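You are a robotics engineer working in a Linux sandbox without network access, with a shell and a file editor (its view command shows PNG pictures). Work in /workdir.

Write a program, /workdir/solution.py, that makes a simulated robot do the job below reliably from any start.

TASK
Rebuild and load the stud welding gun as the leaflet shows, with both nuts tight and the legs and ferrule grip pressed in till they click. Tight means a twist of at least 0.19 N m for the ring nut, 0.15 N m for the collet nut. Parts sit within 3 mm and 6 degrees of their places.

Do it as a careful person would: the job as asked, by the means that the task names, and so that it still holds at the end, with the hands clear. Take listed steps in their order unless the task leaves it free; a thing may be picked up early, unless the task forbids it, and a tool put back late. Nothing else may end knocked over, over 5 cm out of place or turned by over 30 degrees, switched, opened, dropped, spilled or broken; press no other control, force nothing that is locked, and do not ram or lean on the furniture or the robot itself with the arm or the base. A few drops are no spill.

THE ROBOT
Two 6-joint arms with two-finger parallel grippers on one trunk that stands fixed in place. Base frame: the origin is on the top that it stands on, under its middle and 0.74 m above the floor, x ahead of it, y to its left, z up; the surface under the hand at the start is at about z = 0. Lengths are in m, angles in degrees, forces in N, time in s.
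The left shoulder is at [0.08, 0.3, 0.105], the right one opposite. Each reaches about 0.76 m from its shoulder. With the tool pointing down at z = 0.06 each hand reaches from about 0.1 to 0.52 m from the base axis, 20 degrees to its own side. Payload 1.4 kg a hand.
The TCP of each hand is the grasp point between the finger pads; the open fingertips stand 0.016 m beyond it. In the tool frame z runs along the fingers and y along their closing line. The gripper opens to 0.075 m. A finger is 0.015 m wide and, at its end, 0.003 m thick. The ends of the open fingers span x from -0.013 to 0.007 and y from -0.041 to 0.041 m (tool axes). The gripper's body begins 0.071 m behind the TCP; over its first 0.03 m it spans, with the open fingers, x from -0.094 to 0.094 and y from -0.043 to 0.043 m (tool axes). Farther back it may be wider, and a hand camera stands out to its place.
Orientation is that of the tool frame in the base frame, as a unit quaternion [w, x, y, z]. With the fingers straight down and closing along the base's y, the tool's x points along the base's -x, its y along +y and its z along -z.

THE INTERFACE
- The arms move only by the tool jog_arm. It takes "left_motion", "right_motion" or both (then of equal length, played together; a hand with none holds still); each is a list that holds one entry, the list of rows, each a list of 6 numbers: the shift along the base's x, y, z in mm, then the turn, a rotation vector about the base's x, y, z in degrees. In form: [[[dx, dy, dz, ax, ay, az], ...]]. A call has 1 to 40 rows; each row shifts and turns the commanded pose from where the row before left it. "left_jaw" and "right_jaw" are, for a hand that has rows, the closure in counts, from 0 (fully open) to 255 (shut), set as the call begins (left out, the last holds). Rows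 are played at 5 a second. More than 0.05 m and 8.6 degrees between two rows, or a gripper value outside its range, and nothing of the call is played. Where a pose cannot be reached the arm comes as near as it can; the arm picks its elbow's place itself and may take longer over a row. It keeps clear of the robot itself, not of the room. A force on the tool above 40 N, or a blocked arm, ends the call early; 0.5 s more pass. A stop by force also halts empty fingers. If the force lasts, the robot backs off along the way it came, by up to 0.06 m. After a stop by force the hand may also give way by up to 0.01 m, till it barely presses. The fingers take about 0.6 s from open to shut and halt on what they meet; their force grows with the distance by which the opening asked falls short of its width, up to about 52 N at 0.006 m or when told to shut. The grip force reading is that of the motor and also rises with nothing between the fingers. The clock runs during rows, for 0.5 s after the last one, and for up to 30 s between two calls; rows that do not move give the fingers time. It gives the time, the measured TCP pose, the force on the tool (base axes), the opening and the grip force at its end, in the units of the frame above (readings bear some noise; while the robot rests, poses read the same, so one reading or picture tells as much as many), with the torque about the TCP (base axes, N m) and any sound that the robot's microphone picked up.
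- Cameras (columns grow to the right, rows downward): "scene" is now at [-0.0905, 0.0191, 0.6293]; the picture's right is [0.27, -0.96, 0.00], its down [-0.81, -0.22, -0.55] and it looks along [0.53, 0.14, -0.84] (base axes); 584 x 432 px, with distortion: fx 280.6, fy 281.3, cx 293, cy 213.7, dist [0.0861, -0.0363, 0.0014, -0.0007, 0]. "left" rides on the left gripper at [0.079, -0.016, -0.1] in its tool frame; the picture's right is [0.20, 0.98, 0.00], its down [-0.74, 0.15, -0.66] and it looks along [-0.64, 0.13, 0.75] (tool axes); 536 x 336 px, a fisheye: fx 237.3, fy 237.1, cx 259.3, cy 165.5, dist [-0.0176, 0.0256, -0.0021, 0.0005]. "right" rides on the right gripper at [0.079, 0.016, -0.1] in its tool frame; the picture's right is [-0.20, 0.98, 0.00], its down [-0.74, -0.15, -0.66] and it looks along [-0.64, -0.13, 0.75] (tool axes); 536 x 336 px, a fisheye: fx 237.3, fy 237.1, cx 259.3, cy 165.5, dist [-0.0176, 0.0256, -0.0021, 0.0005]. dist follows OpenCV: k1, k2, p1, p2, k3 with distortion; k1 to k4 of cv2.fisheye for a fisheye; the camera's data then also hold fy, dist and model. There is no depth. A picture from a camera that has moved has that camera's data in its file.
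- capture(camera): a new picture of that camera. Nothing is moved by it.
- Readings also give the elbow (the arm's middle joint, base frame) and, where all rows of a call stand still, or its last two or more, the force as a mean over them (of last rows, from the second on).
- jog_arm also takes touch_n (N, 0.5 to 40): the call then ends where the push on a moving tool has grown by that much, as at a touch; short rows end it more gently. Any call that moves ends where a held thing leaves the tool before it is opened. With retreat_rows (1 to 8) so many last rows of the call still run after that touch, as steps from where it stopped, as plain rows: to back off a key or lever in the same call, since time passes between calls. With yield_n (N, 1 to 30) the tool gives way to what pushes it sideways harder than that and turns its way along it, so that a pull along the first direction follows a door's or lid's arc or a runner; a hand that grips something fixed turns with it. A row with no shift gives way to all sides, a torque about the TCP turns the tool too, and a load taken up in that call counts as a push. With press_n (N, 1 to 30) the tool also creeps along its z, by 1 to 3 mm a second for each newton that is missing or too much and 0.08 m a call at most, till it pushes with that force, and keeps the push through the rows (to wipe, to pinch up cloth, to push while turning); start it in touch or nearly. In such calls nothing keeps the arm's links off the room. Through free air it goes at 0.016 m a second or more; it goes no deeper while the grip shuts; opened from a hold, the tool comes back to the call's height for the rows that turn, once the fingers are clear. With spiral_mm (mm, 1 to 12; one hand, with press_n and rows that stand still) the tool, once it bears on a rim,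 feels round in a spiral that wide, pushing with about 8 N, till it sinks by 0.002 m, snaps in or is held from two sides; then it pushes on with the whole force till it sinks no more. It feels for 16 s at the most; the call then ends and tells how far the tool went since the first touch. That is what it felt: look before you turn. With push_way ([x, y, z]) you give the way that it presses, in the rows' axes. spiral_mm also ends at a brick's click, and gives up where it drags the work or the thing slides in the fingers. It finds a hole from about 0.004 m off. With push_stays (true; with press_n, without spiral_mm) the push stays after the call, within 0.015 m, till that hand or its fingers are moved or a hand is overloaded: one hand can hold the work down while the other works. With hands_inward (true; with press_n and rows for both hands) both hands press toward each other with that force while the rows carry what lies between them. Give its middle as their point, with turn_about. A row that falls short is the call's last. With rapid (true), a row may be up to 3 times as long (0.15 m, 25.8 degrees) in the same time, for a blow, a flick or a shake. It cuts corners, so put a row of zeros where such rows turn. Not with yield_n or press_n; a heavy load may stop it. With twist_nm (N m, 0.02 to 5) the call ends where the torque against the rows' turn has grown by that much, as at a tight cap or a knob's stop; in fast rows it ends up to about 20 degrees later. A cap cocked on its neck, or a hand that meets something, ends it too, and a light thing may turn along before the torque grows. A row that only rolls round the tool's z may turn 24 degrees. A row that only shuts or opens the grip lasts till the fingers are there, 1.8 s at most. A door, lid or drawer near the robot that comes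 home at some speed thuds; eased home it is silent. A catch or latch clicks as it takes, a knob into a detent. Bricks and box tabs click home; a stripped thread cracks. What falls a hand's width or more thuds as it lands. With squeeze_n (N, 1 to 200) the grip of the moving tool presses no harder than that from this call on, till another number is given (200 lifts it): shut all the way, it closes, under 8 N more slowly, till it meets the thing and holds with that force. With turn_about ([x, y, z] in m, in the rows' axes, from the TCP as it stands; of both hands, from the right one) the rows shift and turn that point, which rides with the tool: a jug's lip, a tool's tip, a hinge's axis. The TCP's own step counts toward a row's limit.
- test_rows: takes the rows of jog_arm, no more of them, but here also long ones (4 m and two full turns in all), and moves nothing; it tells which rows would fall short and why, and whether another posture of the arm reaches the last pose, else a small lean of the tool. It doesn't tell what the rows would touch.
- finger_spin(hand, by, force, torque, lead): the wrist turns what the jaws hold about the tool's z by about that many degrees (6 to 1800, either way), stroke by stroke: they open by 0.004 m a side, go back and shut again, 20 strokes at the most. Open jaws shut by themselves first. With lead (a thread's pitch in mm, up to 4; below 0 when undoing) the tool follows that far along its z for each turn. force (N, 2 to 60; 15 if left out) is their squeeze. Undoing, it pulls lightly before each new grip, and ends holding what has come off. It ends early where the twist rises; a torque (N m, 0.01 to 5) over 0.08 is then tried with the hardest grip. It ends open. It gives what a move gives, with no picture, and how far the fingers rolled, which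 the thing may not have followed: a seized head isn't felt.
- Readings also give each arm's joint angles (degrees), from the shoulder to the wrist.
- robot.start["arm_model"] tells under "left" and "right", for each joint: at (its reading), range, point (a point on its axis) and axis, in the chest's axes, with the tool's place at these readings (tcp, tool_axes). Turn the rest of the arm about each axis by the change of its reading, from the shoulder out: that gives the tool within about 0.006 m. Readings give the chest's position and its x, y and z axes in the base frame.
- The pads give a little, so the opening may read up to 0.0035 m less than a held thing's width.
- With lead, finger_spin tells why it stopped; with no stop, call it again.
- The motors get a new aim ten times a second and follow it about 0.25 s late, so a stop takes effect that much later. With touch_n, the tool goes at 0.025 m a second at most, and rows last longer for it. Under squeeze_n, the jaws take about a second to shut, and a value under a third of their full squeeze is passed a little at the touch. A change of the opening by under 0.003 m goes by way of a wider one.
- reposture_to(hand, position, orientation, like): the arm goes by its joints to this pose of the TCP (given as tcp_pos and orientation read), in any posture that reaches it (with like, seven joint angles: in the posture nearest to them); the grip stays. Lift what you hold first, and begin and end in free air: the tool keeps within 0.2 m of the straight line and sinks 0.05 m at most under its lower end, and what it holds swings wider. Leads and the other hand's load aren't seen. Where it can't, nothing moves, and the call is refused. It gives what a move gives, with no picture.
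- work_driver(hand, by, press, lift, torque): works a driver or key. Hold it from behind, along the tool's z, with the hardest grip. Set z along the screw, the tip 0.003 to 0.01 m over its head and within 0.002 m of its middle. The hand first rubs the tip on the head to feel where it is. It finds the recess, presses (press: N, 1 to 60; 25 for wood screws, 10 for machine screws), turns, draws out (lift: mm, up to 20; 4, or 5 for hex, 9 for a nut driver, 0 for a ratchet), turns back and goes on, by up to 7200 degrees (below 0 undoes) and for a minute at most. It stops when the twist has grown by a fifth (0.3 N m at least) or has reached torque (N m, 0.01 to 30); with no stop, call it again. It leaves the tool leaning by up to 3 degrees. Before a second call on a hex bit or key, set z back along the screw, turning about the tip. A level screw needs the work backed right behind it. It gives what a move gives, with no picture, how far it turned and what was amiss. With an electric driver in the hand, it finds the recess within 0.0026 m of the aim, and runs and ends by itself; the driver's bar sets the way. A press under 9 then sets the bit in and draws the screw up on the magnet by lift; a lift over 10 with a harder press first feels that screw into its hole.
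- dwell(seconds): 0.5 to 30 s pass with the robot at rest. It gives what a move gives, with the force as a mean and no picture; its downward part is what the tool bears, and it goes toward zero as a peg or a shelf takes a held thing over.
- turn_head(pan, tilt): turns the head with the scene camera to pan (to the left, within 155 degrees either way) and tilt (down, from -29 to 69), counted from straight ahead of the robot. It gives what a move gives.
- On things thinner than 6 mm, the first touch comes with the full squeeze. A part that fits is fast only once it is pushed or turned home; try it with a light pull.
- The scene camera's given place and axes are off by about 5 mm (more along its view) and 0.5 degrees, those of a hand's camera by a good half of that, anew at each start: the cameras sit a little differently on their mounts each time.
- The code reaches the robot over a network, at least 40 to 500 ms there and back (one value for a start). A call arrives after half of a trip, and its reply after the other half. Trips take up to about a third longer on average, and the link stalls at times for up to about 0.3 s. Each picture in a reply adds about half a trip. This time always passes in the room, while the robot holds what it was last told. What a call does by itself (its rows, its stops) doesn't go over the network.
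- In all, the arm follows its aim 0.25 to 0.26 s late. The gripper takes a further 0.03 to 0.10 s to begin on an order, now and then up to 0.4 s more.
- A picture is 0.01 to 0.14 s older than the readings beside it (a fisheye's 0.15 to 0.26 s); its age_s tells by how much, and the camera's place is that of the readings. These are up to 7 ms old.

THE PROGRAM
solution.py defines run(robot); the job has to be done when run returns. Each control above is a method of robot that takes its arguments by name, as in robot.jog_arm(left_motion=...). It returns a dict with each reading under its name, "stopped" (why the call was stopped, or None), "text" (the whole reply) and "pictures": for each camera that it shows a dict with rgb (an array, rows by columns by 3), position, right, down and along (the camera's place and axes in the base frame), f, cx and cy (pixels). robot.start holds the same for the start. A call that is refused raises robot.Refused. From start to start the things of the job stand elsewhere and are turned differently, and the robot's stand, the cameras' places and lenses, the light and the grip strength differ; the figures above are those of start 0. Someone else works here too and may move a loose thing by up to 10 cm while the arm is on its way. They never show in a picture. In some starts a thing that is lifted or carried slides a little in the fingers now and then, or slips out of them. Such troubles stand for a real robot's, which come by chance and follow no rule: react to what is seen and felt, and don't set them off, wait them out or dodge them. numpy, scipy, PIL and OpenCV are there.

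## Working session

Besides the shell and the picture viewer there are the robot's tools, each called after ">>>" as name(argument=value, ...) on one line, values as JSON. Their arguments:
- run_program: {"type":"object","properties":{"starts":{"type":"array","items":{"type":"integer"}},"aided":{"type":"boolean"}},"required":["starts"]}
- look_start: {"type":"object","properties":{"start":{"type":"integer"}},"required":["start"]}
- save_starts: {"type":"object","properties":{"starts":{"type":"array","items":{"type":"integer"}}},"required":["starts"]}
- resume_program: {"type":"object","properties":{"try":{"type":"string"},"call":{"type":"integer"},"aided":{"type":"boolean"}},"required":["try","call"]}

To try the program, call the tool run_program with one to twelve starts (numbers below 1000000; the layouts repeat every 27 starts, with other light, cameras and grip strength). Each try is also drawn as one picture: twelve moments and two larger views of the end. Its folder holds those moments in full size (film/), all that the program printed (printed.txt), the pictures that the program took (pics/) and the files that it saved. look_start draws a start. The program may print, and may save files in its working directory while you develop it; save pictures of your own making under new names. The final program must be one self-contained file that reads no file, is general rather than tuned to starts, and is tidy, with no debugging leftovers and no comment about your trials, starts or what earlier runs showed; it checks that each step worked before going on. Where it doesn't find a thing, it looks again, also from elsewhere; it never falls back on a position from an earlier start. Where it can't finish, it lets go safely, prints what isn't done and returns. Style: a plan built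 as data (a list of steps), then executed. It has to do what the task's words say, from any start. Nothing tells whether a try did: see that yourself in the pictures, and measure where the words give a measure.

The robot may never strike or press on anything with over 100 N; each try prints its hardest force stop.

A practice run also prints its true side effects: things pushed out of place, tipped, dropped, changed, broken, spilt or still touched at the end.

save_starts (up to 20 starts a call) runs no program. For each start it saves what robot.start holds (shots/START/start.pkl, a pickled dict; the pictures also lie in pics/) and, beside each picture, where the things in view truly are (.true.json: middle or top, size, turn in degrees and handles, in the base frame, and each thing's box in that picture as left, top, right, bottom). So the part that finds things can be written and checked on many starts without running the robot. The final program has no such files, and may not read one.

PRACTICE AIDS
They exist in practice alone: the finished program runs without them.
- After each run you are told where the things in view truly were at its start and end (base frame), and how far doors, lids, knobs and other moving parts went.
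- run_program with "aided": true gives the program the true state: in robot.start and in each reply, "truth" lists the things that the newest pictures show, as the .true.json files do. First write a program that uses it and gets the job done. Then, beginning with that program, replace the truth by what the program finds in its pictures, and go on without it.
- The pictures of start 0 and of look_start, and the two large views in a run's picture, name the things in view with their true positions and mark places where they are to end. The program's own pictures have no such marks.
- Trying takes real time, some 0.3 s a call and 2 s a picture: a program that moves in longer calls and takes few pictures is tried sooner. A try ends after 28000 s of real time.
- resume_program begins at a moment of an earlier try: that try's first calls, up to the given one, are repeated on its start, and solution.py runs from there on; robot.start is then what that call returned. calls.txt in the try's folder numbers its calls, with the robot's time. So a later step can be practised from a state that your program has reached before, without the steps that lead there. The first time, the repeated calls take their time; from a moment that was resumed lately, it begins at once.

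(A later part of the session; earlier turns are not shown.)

```bash
cd /workdir && cat src/head.txt src/geo.py src/kinematics.py src/belief.py
```

```text
"""Rebuilds and loads the stud welding gun in the order of its leaflet.

The job is the list PLAN at the end of this file. All things are found by their colours and measured by
their edges; one filter keeps the true places of the hands, cameras and parts.
"""
import re
from contextlib import contextmanager, suppress
from dataclasses import dataclass

import cv2
import numpy as np
from scipy.spatial import ConvexHull
from scipy.spatial.transform import Rotation

# ---------------------------------------------------------------- poses (mm, degrees)

RAD = np.pi / 180
UP = np.array([0.0, 0.0, 1.0])


def norm(v):
    return float(np.linalg.norm(v))


def unit(v):
    v = np.asarray(v, float)
    return v / (np.linalg.norm(v, axis=-1, keepdims=True) + 1e-12)


def wrap(angle, period=360.0):
    return (angle + period / 2) % period - period / 2


def bearing(v):
    return float(np.arctan2(v[1], v[0]) / RAD)


def rot(vector):
    return cv2.Rodrigues(np.asarray(vector, float) * RAD)[0]


def rotvec(R):
    return Rotation.from_matrix(R[:3, :3]).as_rotvec() / RAD


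def rot_x(a):
    return rot([a, 0, 0])


def rot_y(a):
    return rot([0, a, 0])


def rot_z(a):
    return rot([0, 0, a])


def pose(p=(0, 0, 0), R=None):
    T = np.eye(4)
    T[:3, 3] = p
    if R is not None:
        T[:3, :3] = R
    return T


def inv(T):
    return pose(-T[:3, :3].T @ T[:3, 3], T[:3, :3].T)


def apply(T, points):
    return np.asarray(points, float) @ T[:3, :3].T + T[:3, 3]


def twist(d):
    """The pose for a shift d[:3] and a rotation vector d[3:]."""
    return pose(d[:3], rot(d[3:]))


def untwist(T):
    return np.concatenate([T[:3, 3], rotvec(T)])


def shifted(T, v):
    return pose(T[:3, 3] + v, T[:3, :3])


def turned(T, vector, about):
    R = rot(vector)
    return pose(about + R @ (T[:3, 3] - about), R @ T[:3, :3])


def lean(T):
    """The angle between a pose's z and the vertical."""
    return float(np.arccos(np.clip(T[2, 2], -1, 1)) / RAD)


# ---------------------------------------------------------------- shapes

SKIN = 0.35


class Lathe:
    """A solid of revolution about a vertical axis; the profile runs anticlockwise in (r, z)."""

    def __init__(self, profile, at=(0, 0), rims=None, sides=None):
        self.profile = np.array(profile, float)
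        self.at = np.array([*at, 0.0])
        count = len(profile)
        self.rims = [i for i in (range(count) if rims is None else rims) if profile[i][0] > 0]
        self.sides = list(range(count) if sides is None else sides)
        self.radius = self.profile[:, 0].max()
        self.low, self.high = self.profile[:, 1].min(), self.profile[:, 1].max()
        self.corners = self.at + [(x, y, z) for x in (-self.radius, self.radius)
                                  for y in (-self.radius, self.radius) for z in (self.low, self.high)]
        self.table = None

    def curves(self, eye):
        found = [("ring", self.at + [0, 0, z], r) for r, z in self.profile[self.rims]]
        d = eye - self.at
        far, way = np.hypot(d[0], d[1]) + 1e-6, np.arctan2(d[1], d[0])
        for i in self.sides:
            (r0, z0), (r1, z1) = self.profile[i], self.profile[(i + 1) % len(self.profile)]
            if z1 > z0 and r0 > 0:
                cos = np.clip((r0 + (d[2] - z0) * (r1 - r0) / (z1 - z0)) / far, -1, 1)
                for a in way + np.arccos(cos) * np.array([1, -1]):
                    e = np.array([np.cos(a), np.sin(a), 0])
                    found.append(("line" if abs(cos) < 1 else "none",
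                                  self.at + r0 * e + z0 * UP, self.at + r1 * e + z1 * UP))
        return found

    def distance(self, points):
        out = np.hypot(points[:, 0] - self.at[0], points[:, 1] - self.at[1]) - self.radius
        off = np.maximum(self.low - points[:, 2], points[:, 2] - self.high)
        return np.hypot(out.clip(0), off.clip(0)) + np.minimum(np.maximum(out, off), 0)

    def hides(self, points, eye):
        if self.table is None:
            outline = self.profile - [0, self.low]
            outline[outline[:, 0] <= 0, 0] = -2
            table = np.zeros((int((self.high - self.low) * 8) + 17, int(self.radius * 8) + 26), np.uint8)
            cv2.fillPoly(table, [np.round(outline * 8 + [16, 8]).astype(np.int32)], 1)
            self.table = cv2.distanceTransform(table, cv2.DIST_L2, 3) > SKIN * 8 + 0.5
        p, d = points - self.at, unit(eye - points)
        a = d[:, 0] ** 2 + d[:, 1] ** 2 + 1e-9
        b = (p[:, :2] * d[:, :2]).sum(1)
        root = np.sqrt(np.maximum(b * b - a * ((p[:, :2] ** 2).sum(1) - self.radius ** 2), 0))
        ends = (np.array([self.low, self.high]) - p[:, 2:]) / (d[:, 2:] + 1e-9)
        near = np.maximum(np.maximum((-b - root) / a, ends.min(1)), 0)
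        far = np.minimum(np.minimum((-b + root) / a, ends.max(1)), np.linalg.norm(eye - points, axis=1))
        hidden = np.zeros(len(points), bool)
        i = np.flatnonzero(far > near)
        t = near[i, None] + (far - near)[i, None] * np.linspace(0, 1, 28)
        q = p[i, None] + d[i, None] * t[..., None]
        row = np.round((q[..., 2] - self.low) * 8 + 8).astype(int)
        hidden[i] = self.table[row, np.round(np.hypot(q[..., 0], q[..., 1]) * 8 + 16).astype(int)].any(1)
        return hidden


class Hull:
    """A convex solid; edges are the corner pairs that show in pictures (by default all creases)."""

    def __init__(self, corners, edges=None):
        self.corners = np.array(corners, float)
        hull = ConvexHull(self.corners)
        self.planes = np.unique(hull.equations.round(5), axis=0)
        if edges is None:
            edges = sorted({tuple(sorted(set(hull.simplices[i]) & set(hull.simplices[j])))
                            for i, near in enumerate(hull.neighbors) for j in near
                            if hull.equations[i, :3] @ hull.equations[j, :3] < 0.95})
        self.edges = edges

    def curves(self, eye):
        return [("line", self.corners[i], self.corners[j]) for i, j in self.edges]

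    def distance(self, points):
        return (points @ self.planes[:, :3].T + self.planes[:, 3]).max(1)

    def hides(self, points, eye):
        height = points @ self.planes[:, :3].T + self.planes[:, 3] + SKIN
        rise = (eye - points) @ self.planes[:, :3].T + 1e-9
        t = -height / rise
        return np.where(rise < 0, t, 0).max(1).clip(0) < np.where(rise > 0, t, 1).min(1).clip(None, 1)


class Mark:
    """Edges that lie on the surface of a solid."""

    def __init__(self, *curves):
        self.lines = [(kind, np.array(a, float), np.array(b, float)) for kind, a, b in curves]
        self.corners = np.zeros((0, 3))

    def curves(self, eye):
        return self.lines

    def distance(self, points):
        return np.full(len(points), np.inf)

    def hides(self, points, eye):
        return np.zeros(len(points), bool)


class Balls:
    """Balls (x, y, z, radius) that stand for something in the way."""

    def __init__(self, balls):
        self.balls = balls

    def hides(self, points, eye):
        rays, centres = unit(points - eye), self.balls[:, :3] - eye
        along = (rays @ centres.T).clip(0, np.linalg.norm(points - eye, axis=1)[:, None])
        return ((centres ** 2).sum(1) - 2 * along * (rays @ centres.T) + along ** 2 < self.balls[:, 3] ** 2).any(1)


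def box(x, y, z, edges=None):
    return Hull([(a, b, c) for a in x for b in y for c in z], edges)


def tube(inner, outer, low, high, at=(0, 0), **shown):
    return Lathe([(inner, low), (outer, low), (outer, high), (inner, high)], at, **shown)


def edge_points(shape, eye, spacing, counts=None):
    """Points on the edges of a shape (a list of solids) seen from eye, their tangents and curves."""
    curves = [c for solid in shape for c in solid.curves(eye)]
    if counts is None:
        counts = [0 if kind == "none" else
                  int(max(6, 2 * np.pi * b / spacing) if kind == "ring" else norm(b - a) / spacing)
                  for kind, a, b in curves]
    points, tangents = [], []
    for (kind, a, b), n in zip(curves, counts):
        t = (np.arange(n) + 0.5) / max(n, 1)
        if kind == "ring":
            c, s = np.cos(2 * np.pi * t), np.sin(2 * np.pi * t)
            points.append(a + b * np.stack([c, s, 0 * t], 1))
            tangents.append(np.stack([-s, c, 0 * t], 1))
        else:
            points.append(a + (b - a) * t[:, None])
            tangents.append(np.tile(unit(b - a), (n, 1)))
    return np.concatenate(points), np.concatenate(tangents), np.repeat(np.arange(len(counts)), counts)


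def hidden(points, bodies):
    """Which points (camera frame) lie behind one of the bodies, given as (shape, pose in camera)."""
    mask = np.zeros(len(points), bool)
    for shape, T in bodies:
        back = inv(T)
        local = apply(back, points)
        for solid in shape:
            left = np.flatnonzero(~mask)
            mask[left] = solid.hides(local[left], back[:3, 3])
    return mask


# ---------------------------------------------------------------- pictures

@dataclass(frozen=True)
class Tint:
    """A colour against the table's, in logarithms: the range of its brightness, its red and its blue over
    green, and how much these two scatter."""
    brightness: tuple
    hue: tuple
    scatter: tuple

    def likeness(self, tints):
        light, hue = tints[..., 0], tints[..., 1:]
        if norm(self.hue) > 0.3:
            hue = hue * np.minimum(1, 1.1 * norm(self.hue) / (np.hypot(hue[..., :1], hue[..., 1:]) + 1e-6))
        off = (hue - np.float32(self.hue)) / np.float32(self.scatter)
        return np.exp(-0.5 * (off[..., 0] ** 2 + off[..., 1] ** 2 + ((light - light.clip(*self.brightness)) / 0.08) ** 2))


BENCH = Tint((-1.2, 0.04), (0.005, -0.02), (0.02, 0.035))
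PRINT = "fine dark strokes"


class Picture:
    def __init__(self, data):
        u, _, v = np.linalg.svd(np.array([data["right"], data["down"], data["along"]], float).T)
        self.given = pose(np.array(data["position"]) * 1000, u @ v)
        self.rgb = np.ascontiguousarray(data["rgb"])
        self.f = np.array([data["f"], data.get("fy", data["f"])], float)
        self.c = np.array([data["cx"], data["cy"]], float)
        self.k = np.array([*data.get("dist", ()), 0, 0, 0, 0, 0], float)
        self.fisheye = data.get("model") == "fisheye"
        self.size = np.array(self.rgb.shape[1::-1])
        root = np.sqrt(self.rgb.astype(np.float32) + 12) * 20
        mix = np.array([[0.3, 0.5, 0.2], [1.1, -1.1, 0], [0.5, 0.5, -1.0]], np.float32)
        self.tones = cv2.GaussianBlur(root @ mix.T, (0, 0), 0.55)
        self.fields, self.tints = {}, None

    def calibrate(self, pixels, before=None):
        """Relates all colours to that of the lit table, which most of these pixels show; returns that colour."""
        logs = np.log(cv2.GaussianBlur(self.rgb.astype(np.float32), (0, 0), 0.5) + 8)
        tints = logs @ np.array([[1 / 3, 1, 0], [1 / 3, -1, -1], [1 / 3, 0, 1]], np.float32)
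        table = before
        if len(pixels):
            found = self.sample(pixels[:, None], tints)[:, 0]
            usual = np.median(found, 0) if before is None else before
            found = found[np.abs(found - usual)[:, 1:].max(1) < 0.04]
            if len(found) > 40 or before is None:
                table = np.median(found[found[:, 0] >= np.median(found[:, 0])], 0)
        self.tints = tints - table.astype(np.float32)
        sheen = cv2.medianBlur((self.tints[::3, ::3, 0] * 400).clip(0, 255).astype(np.uint8), 21)
        self.tints[..., 0] -= cv2.resize(sheen, self.rgb.shape[1::-1]) / np.float32(400)
        return table

    def evidence(self, tint, blur=0):
        """For each pixel how likely it shows this tint (from 0 to 1), smeared by blur pixels."""
        if (tint, blur) not in self.fields:
            if blur:
                found = cv2.GaussianBlur(self.evidence(tint), (0, 0), blur)
            elif tint is PRINT:
                light = np.ascontiguousarray(self.tints[..., 0])
                strokes = cv2.morphologyEx(light, cv2.MORPH_BLACKHAT, np.ones((7, 7))) * (1 - self.evidence(BENCH))
                found = np.minimum(cv2.GaussianBlur((strokes - 0.04).clip(0, 0.3), (0, 0), 3) * 25, 1)
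            else:
                like = tint.likeness(self.tints)
                found = like / (like + 0.06 + (0 if tint is BENCH else self.evidence(BENCH)))
            self.fields[tint, blur] = found
        return self.fields[tint, blur]

    def field(self, blur):
        """The direction of the edges at each pixel (as a doubled angle), smeared by blur pixels."""
        if blur not in self.fields:
            gx = cv2.Sobel(self.tones, cv2.CV_32F, 1, 0) / 8
            gy = cv2.Sobel(self.tones, cv2.CV_32F, 0, 1) / 8
            xx, xy, yy = (gx * gx).sum(2), (gx * gy).sum(2), (gy * gy).sum(2)
            power = xx + yy
            around = cv2.GaussianBlur(power, (0, 0), 1.5)
            field = np.dstack([xx - yy, 2 * xy]) / (0.3 * power + 1.4 * around + 12)[..., None]
            self.fields[blur] = cv2.GaussianBlur(field, (0, 0), blur) * np.hypot(1, blur) if blur else field
        return self.fields[blur]

    def project(self, points):
        X, k = np.asarray(points, float), self.k
        if self.fisheye:
            r = np.hypot(X[..., 0], X[..., 1]) + 1e-9
            t = np.arctan2(r, X[..., 2]).clip(0, 1.6)
            s = t * t
            m = X[..., :2] * (t * (1 + s * (k[0] + s * (k[1] + s * (k[2] + s * k[3])))) / r)[..., None]
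        else:
            x, y = (np.moveaxis(X[..., :2], -1, 0) / np.maximum(X[..., 2], 1e-3)).clip(-1.6, 1.6)
            s = x * x + y * y
            g = 1 + s * (k[0] + s * (k[1] + s * k[4]))
            m = np.stack([x * g + 2 * k[2] * x * y + k[3] * (s + 2 * x * x),
                          y * g + k[2] * (s + 2 * y * y) + 2 * k[3] * x * y], -1)
        return m * self.f + self.c

    def ray(self, pixels):
        aim = (np.asarray(pixels, float) - self.c) / self.f
        m = aim.copy()
        for _ in range(12):
            r = np.linalg.norm(m, axis=-1, keepdims=True) + 1e-9
            d = np.concatenate([m * np.sin(r) / r, np.cos(r)] if self.fisheye else [m, np.ones_like(r)], -1)
            m = m + aim - (self.project(d) - self.c) / self.f
        return unit(d)

    def shows(self, pixels, border=4):
        inside = ((pixels >= border) & (pixels <= self.size - 1 - border)).all(-1)
        if self.fisheye:
            inside &= np.linalg.norm(pixels - self.c, axis=-1) < 258 - border
        return inside

    def sample(self, pixels, image=None):
        image = self.tones if image is None else image
        grid = np.asarray(pixels, np.float32).reshape(len(pixels), -1, 2)
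        values = cv2.remap(image, grid, None, cv2.INTER_LINEAR, borderMode=cv2.BORDER_REPLICATE)
        return values.reshape(pixels.shape[:-1] + image.shape[2:])

    def edges_across(self, pixels, normals, reach):
        """Offsets along each normal and the strength of the edge peaks found there (0 where none)."""
        steps = np.arange(-reach - 1.5, reach + 1.6, 0.5)
< truncated lines 373-396 >
...ture.project(X))
        keep[keep] = ~hidden(X[keep], bodies)
        self.share = keep.sum() / max(facing.sum(), 1)
        self.points, self.tangents, self.curve = points[keep], tangents[keep], curve[keep]
        self.outward = np.zeros(len(self))
        if tint is not None:
            aside = unit(np.cross(along, X))[keep] * max(1.0, norm(eye) / picture.f[0])
            ahead, behind = (hidden(3 * (X[keep] + sign * aside), [(shape, T)]) for sign in (1, -1))
            self.outward = behind * 1.0 - ahead

    def __len__(self):
        return len(self.points)

    def project(self, T):
        pixels = self.picture.project(apply(T, self.points))
        along = unit(self.picture.project(apply(T, self.points + 0.05 * self.tangents)) - pixels)
        return pixels, along[:, ::-1] * [1, -1]

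    def jacobian(self, T, pixels, normals):
        """How far each point moves across its edge for a twist of the shape in its own frame."""
        X = apply(T, self.points)
        g = np.stack([((self.picture.project(X + 0.01 * T[:3, i]) - pixels) * normals).sum(1) * 100
                      for i in range(3)], 1)
        return np.hstack([g, np.cross(self.points, g) * RAD])

    def match(self, pixels, normals, spread):
        """For each point the offset to its likeliest edge, and how much that is to be trusted."""
        offsets, strength = self.picture.edges_across(pixels, normals, float(np.ceil(2.5 * spread)))
        clear = strength ** 2 / (strength ** 2 + 6.0 ** 2)
        likely = clear * strength ** 0.3 * np.exp(-0.5 * (offsets / spread) ** 2)
        rows, best = np.arange(len(pixels)), likely.argmax(1)
        found = offsets[rows, best]
        trust = clear[rows, best] * np.exp(-0.5 * (found / spread) ** 2)
        return found, trust * likely[rows, best] / (likely.sum(1) + 1e-9)

    def equations(self, T, blur):
        """Six equations of unit noise for the twist that lays the outline on the edges, and the mean trust."""
        pixels, normals = self.project(T)
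        offsets, trust = self.match(pixels, normals, blur)
        rows = np.column_stack([self.jacobian(T, pixels, normals), offsets])
        weight = trust / (0.75 * blur) ** 2
        member = (self.curve == np.unique(self.curve)[:, None]) * weight
        shared = member @ rows
        normal = rows.T @ (rows * weight[:, None]) - shared.T @ (shared / (member.sum(1) + EDGE_BIAS ** -2)[:, None])
        power, axes = np.linalg.eigh(normal[:6, :6])
        root = np.sqrt(power.clip(1e-9))
        return (axes * root).T, axes.T @ normal[:6, 6] / root, float(trust.mean())

    def score(self, T, twists, blur, most=160):
        """How well the picture's edges agree with the outline after each of the twists."""
        pick = slice(None, None, max(1, len(self) // most))
        pixels, normals = (v[pick] for v in self.project(T))
        moved = pixels[:, None] + np.einsum("nij,kj->nki", self.flow(T)[pick], twists, optimize=True)
        field = self.picture.sample(moved, self.picture.field(blur))
        doubled = np.stack([normals[:, 0] ** 2 - normals[:, 1] ** 2, 2 * normals.prod(1)], 1)
        score = np.einsum("nki,ni->k", field, doubled.astype(np.float32), optimize=True) / len(pixels)
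        return score + self.border(moved, normals, self.outward[pick], blur)

    def border(self, pixels, normals, outward, blur):
        """For pixels (n, k, 2), by how much the tint falls off across the silhouette."""
        rim = outward != 0
        if not rim.any():
            return np.zeros(pixels.shape[1])
        step = (normals * outward[:, None])[rim, None] * (1.2 + 0.6 * blur)
        evidence = self.picture.evidence(self.tint, blur)
        inner, outer = (self.picture.sample(pixels[rim] + sign * step, evidence) for sign in (-1, 1))
        return (inner - outer).mean(0)

    def contrast(self, T):
        pixels, normals = self.project(T)
        return float(self.border(pixels[:, None], normals, self.outward, 0)[0])

    def flow(self, T):
        """How each point moves in the picture for a twist of the shape."""
        X = apply(T, self.points)
        g = np.stack([self.picture.project(X + 0.01 * T[:3, i]) - self.picture.project(X)
                      for i in range(3)], 2) * 100
        return np.concatenate([g, np.cross(self.points[:, None], g) * RAD], 2)

    def search(self, T, covariance):
        """The twist within the covariance that best lays the outline on the picture."""
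        flow = self.flow(T)
        values, vectors = np.linalg.eigh(covariance)
        root = vectors * np.sqrt(values.clip(0))
        power, axes = np.linalg.eigh(root.T @ np.einsum("nij,nik->jk", flow, flow) @ root / len(self))
        sigma = np.sqrt(power.clip(1e-12))
        basis, sigma = (root @ axes)[:, sigma > 0.5], sigma[sigma > 0.5]
        rng = np.random.default_rng(0)
        count = int(min(12000, 40 * np.prod(1 + sigma * 1.2)))
        z = rng.normal(size=(count, len(sigma))) * 1.25
        z[0] = 0
        cost = min(0.02, 1.0 / len(self))
        for blur, keep, step in ((2.0, 60, 1.6), (1.2, 40, 1.0), (1.2, 20, 0.7), (0, 8, 0.4), (0, 1, 0)):
            z = z[np.argsort(cost * (z * z).sum(1) - self.score(T, z @ basis.T, blur))[:keep]]
            if step:
                z = np.concatenate([z, (z[:, None] + rng.normal(size=(keep, 30, len(sigma)))
                                        * np.minimum(step / sigma, 0.7)).reshape(keep * 30, len(sigma))])
        return basis @ z[0]
from geo import *

# ---------------------------------------------------------------- the arms' geometry

SIDES = ("left", "right")
SHOULDER = {"left": np.array([60.0, 300, 105]), "right": np.array([60.0, -300, 105])}
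LIMITS = {"left": np.array([[-173.0, -88, -88, -178, -88, -118], [148, 118, 85, -2, 88, 118]]),
          "right": np.array([[-148.0, -88, -88, -178, -88, -118], [173, 118, 85, -2, 88, 118]])}
LINKS = ((0, 0, 0), (20, 0, 0), (0, 0, 264), (245, 0, 60), (0, 0, -74), (0, 0, 0))
AXES = (2, 1, 1, 1, 0, 2)
DOWN = np.diag([-1.0, 1, -1])
TOOL = pose((-44, 0, -166.3), DOWN)


def pointing(yaw, pitch):
    """The tool's orientation with its fingers tipped from straight down by pitch toward yaw."""
    return rot_z(yaw) @ rot_y(-pitch) @ DOWN


def link_poses(side, q):
    """The poses of the six links and of the tool, for joint angles of shape (..., 6)."""
    q = np.asarray(q, float) * RAD
    T, poses = pose(SHOULDER[side]), []
    for j, (link, axis) in enumerate(zip(LINKS, AXES)):
        a, b = (axis + 1) % 3, (axis + 2) % 3
        joint = np.tile(pose(link), q.shape[:-1] + (1, 1))
        joint[..., a, a] = joint[..., b, b] = np.cos(q[..., j])
        joint[..., b, a], joint[..., a, b] = np.sin(q[..., j]), -np.sin(q[..., j])
        T = T @ joint
        poses.append(T)
    return np.stack(poses + [T @ TOOL], -3)


def forward(side, q):
    return link_poses(side, q)[..., 6, :, :]


def joint_rates(side, q, point=None):
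    """Shift of a point (by default the TCP) and turn of the tool per degree of each joint."""
    poses = link_poses(side, q)
    axes = poses[np.arange(6), :3, AXES]
    point = poses[6, :3, 3] if point is None else point
    return np.hstack([np.cross(axes, point - poses[:6, :3, 3]) * RAD, axes]).T


def inverse(side, T):
    """Joint angles for tool poses of shape (..., 4, 4); NaN where the arm is too short."""
    wrist = T @ inv(TOOL)
    x, y, z = np.moveaxis(wrist[..., :3, 3] - SHOULDER[side], -1, 0)
    turn = np.arctan2(y, x)
    cos, sin = np.cos(turn)[..., None], np.sin(turn)[..., None]
    ahead = cos * wrist[..., 0, :3] + sin * wrist[..., 1, :3]
    across = cos * wrist[..., 1, :3] - sin * wrist[..., 0, :3]
    slope = np.arctan2(ahead[..., 2], wrist[..., 2, 2])
    r = np.hypot(x, y) - LINKS[1][0] - LINKS[4][2] * np.sin(slope)
    z = z - LINKS[4][2] * np.cos(slope)
    upper, fore, far = LINKS[2][2], norm(LINKS[3]), np.hypot(r, z)
    bend = (upper ** 2 + far ** 2 - fore ** 2) / (2 * upper * far)
    lift = np.arctan2(r, z) - np.arccos(np.where(np.abs(bend) <= 1, bend, np.nan))
    elbow = np.arctan2(r - upper * np.sin(lift), z - upper * np.cos(lift)) - np.arctan2(LINKS[3][0], LINKS[3][2])
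    return np.stack([turn, lift, elbow - lift, slope - elbow, -np.arcsin(across[..., 2].clip(-1, 1)),
                     np.arctan2(across[..., 0], across[..., 1])], -1) / RAD


def joint_room(side, q):
    """How far the joint nearest to its end is from it."""
    return np.nan_to_num(np.minimum(q - LIMITS[side][0], LIMITS[side][1] - q).min(-1), nan=-99)


def between(a, b, step):
    """Evenly spaced values after a up to b, no component moving by more than step."""
    count = max(1, int(np.ceil(np.abs((np.asarray(b, float) - a) / step).max() - 1e-6)))
    return [a + (np.asarray(b, float) - a) * (i + 1) / count for i in range(count)]


def straight(A, B, mm, degrees):
    """Poses after A up to B along a straight line."""
    shift, turn = B[:3, 3] - A[:3, 3], rotvec(B[:3, :3] @ A[:3, :3].T)
    return [pose(A[:3, 3] + t * shift, rot(t * turn) @ A[:3, :3])
            for t in between(0.0, 1.0, 1 / max(norm(shift) / mm, norm(turn) / degrees, 1))]
from kinematics import *

# ---------------------------------------------------------------- what is where: one Kalman filter


def adjoint(T):
    """Turns a twist in the frame T into the same twist in T's parent."""
    R, p = T[:3, :3], T[:3, 3]
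    return np.block([[R, np.cross(p, R.T).T * RAD], [np.zeros((3, 3)), R]])


def spread(sigma, about=None):
    """The covariance of a twist with these deviations along the axes of the frame about."""
    covariance = np.diag(np.square(sigma, dtype=float))
    return covariance if about is None else adjoint(about) @ covariance @ adjoint(about).T


class Belief:
    """The joint uncertainty of all frames: hands, cameras, fixtures and parts."""

    def __init__(self):
        self.frames = []
        self.covariance = np.zeros((0, 0))

    def add(self, sigma):
        start = len(self.covariance)
        self.covariance = np.pad(self.covariance, (0, len(sigma)))
        self.covariance[start:, start:] = spread(sigma)
        return slice(start, start + len(sigma))

    def relative(self, a, b):
        """The pose of frame b in frame a (None is the table), and its derivative by the state."""
        if a is None:
            return b.pose, b.jacobian()
        T = inv(a.pose) @ b.pose
        return T, b.jacobian() - adjoint(inv(T)) @ a.jacobian()

    def doubt(self, a, b):
        J = self.relative(a, b)[1]
        return J @ self.covariance @ J.T

    def fuse(self, a, b, weights, values):
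        """Takes in that weights @ (the error twist of b in a) was measured as values, at unit noise."""
        H = weights @ self.relative(a, b)[1]
        cross = self.covariance @ H.T
        gain = cross @ np.linalg.inv(H @ cross + np.eye(len(H)))
        self.covariance = self.covariance - gain @ cross.T
        self.covariance = (self.covariance + self.covariance.T) / 2
        for frame in self.frames:
            frame.correct(gain @ values)

    def rewrite(self, slot, rows, noise):
        """Replaces the errors in slot by rows @ (the state's error) plus noise."""
        F = np.eye(len(self.covariance))
        F[slot] = rows
        self.covariance = F @ self.covariance @ F.T
        self.covariance[slot, slot] += noise


class Frame:
    """An uncertain pose that rides on a parent frame, or stands on the table."""

    def __init__(self, belief, T, sigma, parent=None):
        self.belief, self.local, self.parent = belief, T, parent
        self.slot = belief.add(sigma)
        belief.frames.append(self)

    @property
    def pose(self):
        return self.local if self.parent is None else self.parent.pose @ self.local

    @property
    def position(self):
        return self.pose[:3, 3]

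    def own_rows(self):
        return np.eye(len(self.belief.covariance))[self.slot]

    def jacobian(self):
        if self.parent is None:
            return self.own_rows()
        return self.own_rows() + adjoint(inv(self.local)) @ self.parent.jacobian()

    def correct(self, error):
        self.local = self.local @ twist(error[self.slot])

    def put(self, T, sigma, parent=None):
        """Forgets all that was known and starts from T in the parent."""
        self.local, self.parent = T, parent
        self.belief.rewrite(self.slot, 0, spread(sigma))

    def ride(self, parent):
        """Stays where it is, but from now on moves with this parent."""
        self.local, rows = self.belief.relative(parent, self)
        self.parent = parent
        self.belief.rewrite(self.slot, rows, 0)

    def loosen(self, sigma, about=None):
        self.belief.covariance[self.slot, self.slot] += spread(sigma, about)

    def tie(self, other, T, sigma, about=None):
        """Takes in that this frame lies at T in the other, within sigma along the axes of about."""
        weights = np.diag(1 / np.array(sigma, float)) @ adjoint(np.eye(4) if about is None else inv(about))
        error = untwist(inv(self.belief.relative(other, self)[0]) @ T)
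        self.belief.fuse(other, self, weights, weights @ error)


class Wrist(Frame):
    """Where a hand truly is: the read joints plus their offsets, a shift, and a drifting rest."""

    DRIFT = np.array([0.8, 0.8, 0.8, 0.25, 0.25, 0.25])
    PLAY = 3.5 * DRIFT
    OFFSETS = np.array([1.0, 0.8, 0.8, 2.6, 2.2, 2.6, 11, 9, 4])

    def __init__(self, belief, side):
        super().__init__(belief, np.eye(4), self.DRIFT)
        self.side, self.joints, self.offsets = side, None, np.zeros(9)
        self.offset_slot = belief.add(self.OFFSETS)

    def forget(self, share):
        """Doubts what has been learnt of the offsets by a share of their first doubt."""
        self.belief.covariance[self.offset_slot, self.offset_slot] += spread(share * self.OFFSETS)

    def true(self, q):
        return pose(self.offsets[6:]) @ forward(self.side, q + self.offsets[:6]) @ self.local

    def joints_for(self, T):
        """What the joints have to read for the hand to be truly at T."""
        return inverse(self.side, pose(-self.offsets[6:]) @ T @ inv(self.local)) - self.offsets[:6]

    @property
    def pose(self):
        return self.true(self.joints)

    def jacobian(self):
        J, back = self.own_rows(), self.pose[:3, :3].T
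        rates = np.hstack([joint_rates(self.side, self.joints + self.offsets[:6]), np.eye(6, 3)])
        J[:, self.offset_slot] = np.kron(np.eye(2), back) @ rates
        return J

    def correct(self, error):
        super().correct(error)
        self.offsets = self.offsets + error[self.offset_slot]

    def move(self, joints):
        if self.joints is not None and norm(joints - self.joints) > 0.15:
            kept = np.exp(-0.01 - norm(joints - self.joints) / 120)
            self.local = twist(kept * untwist(self.local))
            self.belief.rewrite(self.slot, kept * self.own_rows(), spread(self.DRIFT) * (1 - kept ** 2))
        self.joints = joints
```

```bash
cd /workdir && cat src/things.py src/arm.py
```

```text
from belief import *

# ---------------------------------------------------------------- the things of the job

BLUE = Tint((-2.2, -0.2), (-0.33, 0.52), (0.14, 0.14))
ORANGE = Tint((-2.4, -0.1), (0.52, -0.5), (0.16, 0.2))
YELLOW = Tint((-1.8, 0.1), (0.13, -0.6), (0.08, 0.17))
RED = Tint((-1.6, -0.2), (0.9, 0.02), (0.2, 0.12))
BLACK = Tint((-2.6, -0.7), (-0.06, 0.15), (0.04, 0.07))
SILVER = Tint((-1.3, 0.5), (-0.06, 0.12), (0.035, 0.05))
CREAM = Tint((0.14, 0.5), (-0.03, 0.04), (0.03, 0.04))
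PAPER = Tint((-0.5, 0.5), (-0.05, 0.1), (0.02, 0.025))
WOOD = Tint((-1.0, 0.15), (0.08, -0.1), (0.025, 0.035))

BLOCK_TOP, BOSS_TOP, LEG_SPAN = 113.7, 124.9, 46.0
BORE = [(11.1 * x, 11.1 * y, BOSS_TOP) for x, y in ((1, 1), (-1, 1), (-1, -1), (1, -1))]

GUN = [box((-29, 29), (-60, 60), (89, BLOCK_TOP)),
       tube(0, 18.5, BLOCK_TOP, BOSS_TOP),
       Mark(*[("ring", (0, y, BLOCK_TOP), 5.2) for y in (-LEG_SPAN, LEG_SPAN)],
            *[("line", BORE[i], BORE[i - 1]) for i in range(4)]),
       box((-54.8, 54.8), (-75, 75), (0, 7.9)),
       tube(0, 39.3, 7.9, 28.1),
       tube(0, 30.75, 28.1, 89, rims=[1]),
       *[tube(0, 5.7, 7.9, 11.5, (x, y), rims=[2], sides=[]) for x in (-41, 41) for y in (-61, 61)],
       Hull([(x, y, z) for y in (-15, 15) for x, z in ((20, 46.5), (20, 75.8), (137, 26.6), (137, 57.2))],
            [(0, 2), (1, 3), (2, 3), (4, 6), (5, 7), (6, 7), (3, 7), (2, 6)]),
       box((30, 66), (-8, 8), (66, 84), []),
       Hull([(x, y, z) for y in (-13, 13) for x, z in ((137, 30), (137, 54), (180, 0), (231, 0), (231, 28))], [])]

RACK = [box((-18, 18), (-120, 70), (3.3, 18.6)),
        box((-18, 18), (-139, 89), (0, 3.3), [(1, 3), (5, 7), (1, 5), (3, 7)]),
        Mark(("ring", (0, 50, 18.6), 6))]

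LEAFLET = [Hull([(x, y, z) for x in (-210.5, 210.5) for y, z in ((-95, 4), (55, 264.7), (-92, 0), (59, 262))],
                [(0, 4), (1, 5), (0, 1), (4, 5)]),
           box((-210.5, 210.5), (-92, 97), (0, 3), []),
           Hull([(x, y, z) for x in (-150, 150) for y, z in ((-90, 0), (97, 0), (58, 258))], [])]

BACK_WALL = [box((0, 300), (-2000, 2000), (-800, 1500), [])]
MAST = [tube(0, 49, 0, 52), tube(0, 38, 52, 100),
        Hull([(x + dx, y, z) for x, z in ((0, 100), (-170, 480)) for dx in (-22, 22) for y in (-22, 22)])]
ARM_FOOT = [box((-38, 38), (-102, 102), (0, 5))]

SPRING = [tube(7.2, 8.6, 0.9, 20.9, rims=[1, 2, 3])]
PISTON = [box((-9.6, 9.6), (-9.6, 9.6), (0.4, 12.8)),
          Lathe([(0, 12.8), (8.85, 12.8), (8.85, 41), (8.85, 57.6), (6.55, 57.6), (6.55, 42), (0, 42)],
                rims=[1, 2, 3, 4])]
RING_NUT = [tube(9.65, 23.55, 0.5, 15.5, rims=[1, 2, 3])]
BELLOWS = [Lathe([(9.6, 0.9), (12.3, 0.9), (15.3, 2.4), (15.3, 18.1), (12.3, 20), (9.6, 20)], rims=[0, 2, 3, 5])]
COLLET = [tube(4.0, 5.7, 0.7, 37)]
COLLET_NUT = [tube(6.3, 13.2, 0.5, 15.6, rims=[1, 2, 3])]
STUD = [tube(0, 3.6, 0.8, 48)]
LEG = [Lathe([(0, 1), (4.9, 1), (4.9, 103.6), (2.95, 103.6), (2.95, 116), (0, 116)], rims=[1, 2, 4])]
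FOOT_PLATE = [tube(12.2, 19.9, 0.7, 10.1),
              *[tube(3.5, 8.9, 0.7, 8.2, (x, 0)) for x in (-LEG_SPAN, LEG_SPAN)],
              *[box(x, (-7.5, 7.5), (0.7, 8), [(0, 4), (1, 5), (2, 6), (3, 7)]) for x in ((-41, -17), (17, 41))]]
GRIP = [Lathe([(5.6, 0.6), (11.75, 0.6), (11.75, 11), (15.2, 11), (15.2, 19.3), (9, 19.3), (9, 10.8), (5.6, 10.8)],
              rims=[0, 1, 3, 4, 5, 7])]
FERRULE = [tube(4.4, 8.45, 0.6, 15.4)]


def finger_shape(sign, width, carrier):
    def corners(*points):
        return [(x, sign * (y + width / 2), z) for x, y, z in points]

    middle = (7.5, 0, -12.6), (7.5, 6.5, -12.6), (-16.5, 0, 1.9), (-16.5, 6.5, 1.9)
    heel = (-42.8, 0, -38.1), (-42.8, 12.5, -38.1)
    solids = [Hull(corners((7.5, 0, 15.6), (7.5, 1.5, 15.6), (-4.5, 0, 15.6), (-4.5, 1.5, 15.6), *middle),
                   [(1, 5), (2, 6), (0, 2)]),
              Hull(corners(*middle, (11.7, 0, -51.6), (11.7, 20.9, -57.9), *heel), [(1, 5), (2, 6)]),
              Hull(corners((11.7, 3, -57.9), (11.7, 20.9, -57.9), (11.7, 4, -64), (11.7, 20.9, -64), *heel,
                           (-60, 0, -64.6), (-60, 20.9, -64.6), (-20, 3, -64.6), (-20, 20.9, -64.6)),
                   [(1, 3)] if carrier else [(1, 3), (2, 3), (3, 9)])]
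    if carrier:
        solids.append(Hull(corners(*[(x, y, z) for x in (-25, 11.7) for y in (-32, 20.9) for z in (-68.6, -65.3)]),
                           [(5, 7), (6, 7), (2, 6)]))
    return solids


def hand_shape(side, width):
    sign = 1 if side == "left" else -1
    return [*finger_shape(sign, width, True), *finger_shape(-sign, width, False),
            box((-94, 8), (-43, 43), (-130, -69), [])]


# Balls (x, y, z, radius) that enclose each link, in the link's frame.
LINK_BALLS = ([(0, 0, -75, 42), (0, 0, -35, 42), (20, 0, 0, 52)],
              [(0, 0, 60, 42), (0, 0, 110, 38), (0, 0, 160, 40), (0, 0, 210, 48), (0, 0, 264, 60)],
              [(15, 0, 55, 56), (75, 0, 60, 46), (130, 0, 60, 38), (185, 0, 60, 38), (245, 0, 60, 50)],
              [(10, 0, -35, 44), (40, 0, -72, 42)],
              [(0, 0, 0, 38)],
              [(0, 0, -38, 35)])


def body_balls(side):
    """Balls that enclose the gripper's body and its camera, in the tool frame."""
    y = -16 if side == "left" else 16
    return np.array([*[(x, edge, -77, 14) for x in (-80, -56, -30, -5) for edge in (-30, 30)],
                     (-44, 0, -98, 37), (-79, 0, -86, 20), (-8, 0, -78, 17),
                     (0, y, -132, 15), (25, y, -125, 15), (52, y, -118, 14), (81, y, -106, 22)])


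def finger_balls(width):
    balls = [(x, sign * (width / 2 + 9), -61, 11) for x in (-85, -66) for sign in (-1, 1)]
    for z, count in ((-57, 3), (-41, 4), (-27, 4), (-15, 4), (-5, 4), (3, 4), (9, 4), (14.2, 4)):
        half = 0.75 + 0.125 * (15.6 - z)
        for x in np.linspace(-4.5 - 0.72 * (15.6 - z) + half, 7.5 - 0.1 * min(z + 12, 0) - half, count):
            balls += [(x, sign * (width / 2 + half), z, half * 1.1 + 0.3) for sign in (-1, 1)]
    return np.array(balls)
from things import *

# ---------------------------------------------------------------- moving the arms


class Trouble(Exception):
    """A step did not work out; it may be tried again."""


@contextmanager
def undone_by(undo):
    """Gets the hand out of the way before a trouble is passed on."""
    try:
        yield
    except Trouble:
        with suppress(Trouble):
            undo()
        raise


def read_pose(reply, side):
    w, x, y, z = reply[side + "_orientation"]
    return pose(np.array(reply[side + "_tcp_pos"]) * 1000, Rotation.from_quat([x, y, z, w]).as_matrix())


def read_joints(reply, side):
    """The joint angles, sharpened with the more finely read position of the TCP."""
    a, sign = reply[side + "_joint angles"], 1 if side == "right" else -1
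    q = np.array([sign * a[0], a[1], a[3] - 90, a[4] - 90, sign * (90 - a[5]), -sign * a[6]])
    J = joint_rates(side, q)[:3]
    miss = read_pose(reply, side)[:3, 3] - forward(side, q)[:3, 3]
    return q + J.T @ np.linalg.solve(J @ J.T + 2 * np.eye(3), miss)


class Arm:
    """One arm with soft, sticky joints: its aim has to lead it by the joints' friction."""

    STIFFNESS = np.array([80.0, 80, 80, 10, 10, 10]) * 1000 * RAD ** 2
    FULL_WIDTH = 75.0
    BLOCKED = 1.9

    def __init__(self, rig, side, wrist):
        self.rig, self.side, self.wrist = rig, side, wrist
        self.command = read_pose(rig.reply, side)
        self.friction = np.array([0.34, 0.58, 0.58, 0.38, 0.3, 0.4])
        self.bias = np.zeros(6)
        self.load = None
        self.read(rig.reply)

    def read(self, reply):
        self.joints = read_joints(reply, self.side)
        self.width = reply[self.side + "_width"] * 1000
        self.wrist.move(self.joints)

    @property
    def pose(self):
        return self.wrist.pose

    @property
    def aim(self):
        return inverse(self.side, self.command)

    @property
    def strain(self):
        """How far each joint is pushed back from its aim."""
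        return self.aim - self.joints - self.bias

    def give(self, force, torque=(0, 0, 0), point=None):
        """The lead of the joints that makes the hand exert this force (N) and torque (N m)."""
        point = None if point is None else point - self.wrist.offsets[6:]
        rates = joint_rates(self.side, self.joints + self.wrist.offsets[:6], point)
        return rates.T @ np.concatenate([force, np.multiply(torque, 1000 * RAD)]) / self.STIFFNESS

    def play(self, aims, width=None, rest=1, **options):
        """Sends the joint aims as rows; tells whether all were played."""
        goals = [self.command]
        for aim in aims:
            goals += straight(goals[-1], forward(self.side, aim.clip(*LIMITS[self.side] + [[0.7], [-0.7]])), 45, 8)
        goals = goals[1:] + goals[-1:] * rest
        if width is not None:
            options[self.side + "_jaw"] = round(255 * float(np.clip(1 - width / self.FULL_WIDTH, 0, 1)))
        while goals:
            batch, goals = goals[:40], goals[40:]
            rows = [[*map(float, b[:3, 3] - a[:3, 3]), *map(float, rotvec(b[:3, :3] @ a[:3, :3].T))]
                    for a, b in zip([self.command] + batch, batch)]
            reply = self.rig.call("jog_arm", **{self.side + "_motion": [rows]}, **options)
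            self.command = batch[-1]
            if reply["stopped"] or any("out of reach" in key for key in reply):
                self.command = read_pose(reply, self.side)
                if "now the measured one" not in (reply["stopped"] or ""):
                    self.restart()
                return False
        return True

    def restart(self):
        """Aims the arm at where it is, whatever the robot has made of the rows so far."""
        reply, side = self.rig.reply, self.side
        with suppress(Trouble):
            self.rig.call("reposture_to", hand=side, position=reply[side + "_tcp_pos"],
                          orientation=reply[side + "_orientation"], like=reply[side + "_joint angles"])
            self.command, self.bias = read_pose(reply, side), np.zeros(6)

    def follow(self, path, push=0, free=True, **options):
        """Goes through joint angles, leading each joint the way that it is about to turn.

        A free move is to touch nothing; it fails where the joints end far from their goal."""
        start, path = self.joints, np.array(path)
        steps = np.diff(np.vstack([start, path]), axis=0)
        ways = np.sign(steps) * np.minimum(np.abs(steps) * len(path) / 0.12, 1) ** 2
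        done = self.play(path + ways * self.friction + self.bias + push, **options)
        if done and free and np.abs(path[-1] - self.joints).max() > self.BLOCKED:
            self.restart()
            return False
        if done and free:
            miss = (path[-1] - self.joints).clip(-0.6, 0.6) * (np.abs(ways[-1]) == 1)
            self.bias += 0.4 * miss
            self.friction = (self.friction + 0.15 * miss * ways[-1]).clip(0.15, 1.2)
        return done

    def must_follow(self, path, **options):
        """Follows a path; a free move that ends just short of its goal gets a second try."""
        done = self.follow(path, **options)
        if not done and options.get("free", True) and np.abs(path[-1] - self.joints).max() < 6:
            done = not self.rig.reply["stopped"] and self.follow(between(self.joints, path[-1], 1.5))
        if not done:
            raise Trouble(f"the {self.side} arm was stopped")

    def joints_along(self, poses):
        path = self.wrist.joints_for(np.array(poses))
        if joint_room(self.side, path).min() < 0:
            raise Trouble(f"the {self.side} arm cannot reach that far")
        return path

    def glide(self, goal, mm=10.0, degrees=4.0, **options):
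        """Goes straight to a true pose of the tool, so far per row."""
        self.must_follow(self.joints_along(straight(self.pose, goal, mm, degrees)), **options)

    def settle(self, goal, tolerance=0.5, point=(0, 0, 0), tries=4):
        """Brings a point of the tool to where the goal has it; the wrist makes the finest steps."""
        for _ in range(tries):
            miss = apply(goal, point) - apply(self.pose, point)
            askew = norm(rotvec(inv(self.pose) @ goal))
            if norm(miss * [1, 1, 0.5]) < tolerance and askew < 0.6 + tolerance:
                return True
            step = self.joints_along([goal])[0] - self.joints
            level = joint_rates(self.side, self.joints, apply(forward(self.side, self.joints), point))[:2]
            still = np.abs(step) < [0.25, 0.15, 0.15, 0, 0, 0.4]
            wrist = level[:, 3:5]
            step[3:5] += wrist.T @ np.linalg.solve(wrist @ wrist.T + 0.5 * np.eye(2), level @ (step * still))
            self.must_follow(between(self.joints, self.joints + step * ~still, 1.5))
        return False

    def relax(self, **options):
        """Takes all strain off the joints, where they are."""
        return self.play([self.joints + self.bias], **options)

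    def open_to(self, width):
        self.play([], width=width, rest=2, squeeze_n=200)

    def grip(self, force):
        self.play([], width=0, rest=3, squeeze_n=force)


class Rig:
    """The robot: passes calls on, and keeps the arms' readings and whether a catch was last heard to take."""

    def __init__(self, robot, belief):
        self.robot, self.reply, self.clicked = robot, robot.start, False
        self.arms = {side: Arm(self, side, Wrist(belief, side)) for side in SIDES}

    def call(self, control, **arguments):
        try:
            self.reply = getattr(self.robot, control)(**arguments)
        except self.robot.Refused as refusal:
            raise Trouble(f"{control} was refused: {refusal}") from refusal
        for arm in self.arms.values():
            arm.read(self.reply)
        return self.listen(self.reply)

    def listen(self, reply):
        for sound in re.findall("snap|pop", str([value for key, value in reply.items() if "heard" in key])):
            self.clicked = sound == "snap"
        return reply

    def picture(self, camera):
        return Picture(self.listen(self.robot.capture(camera=camera))["pictures"][camera])
```

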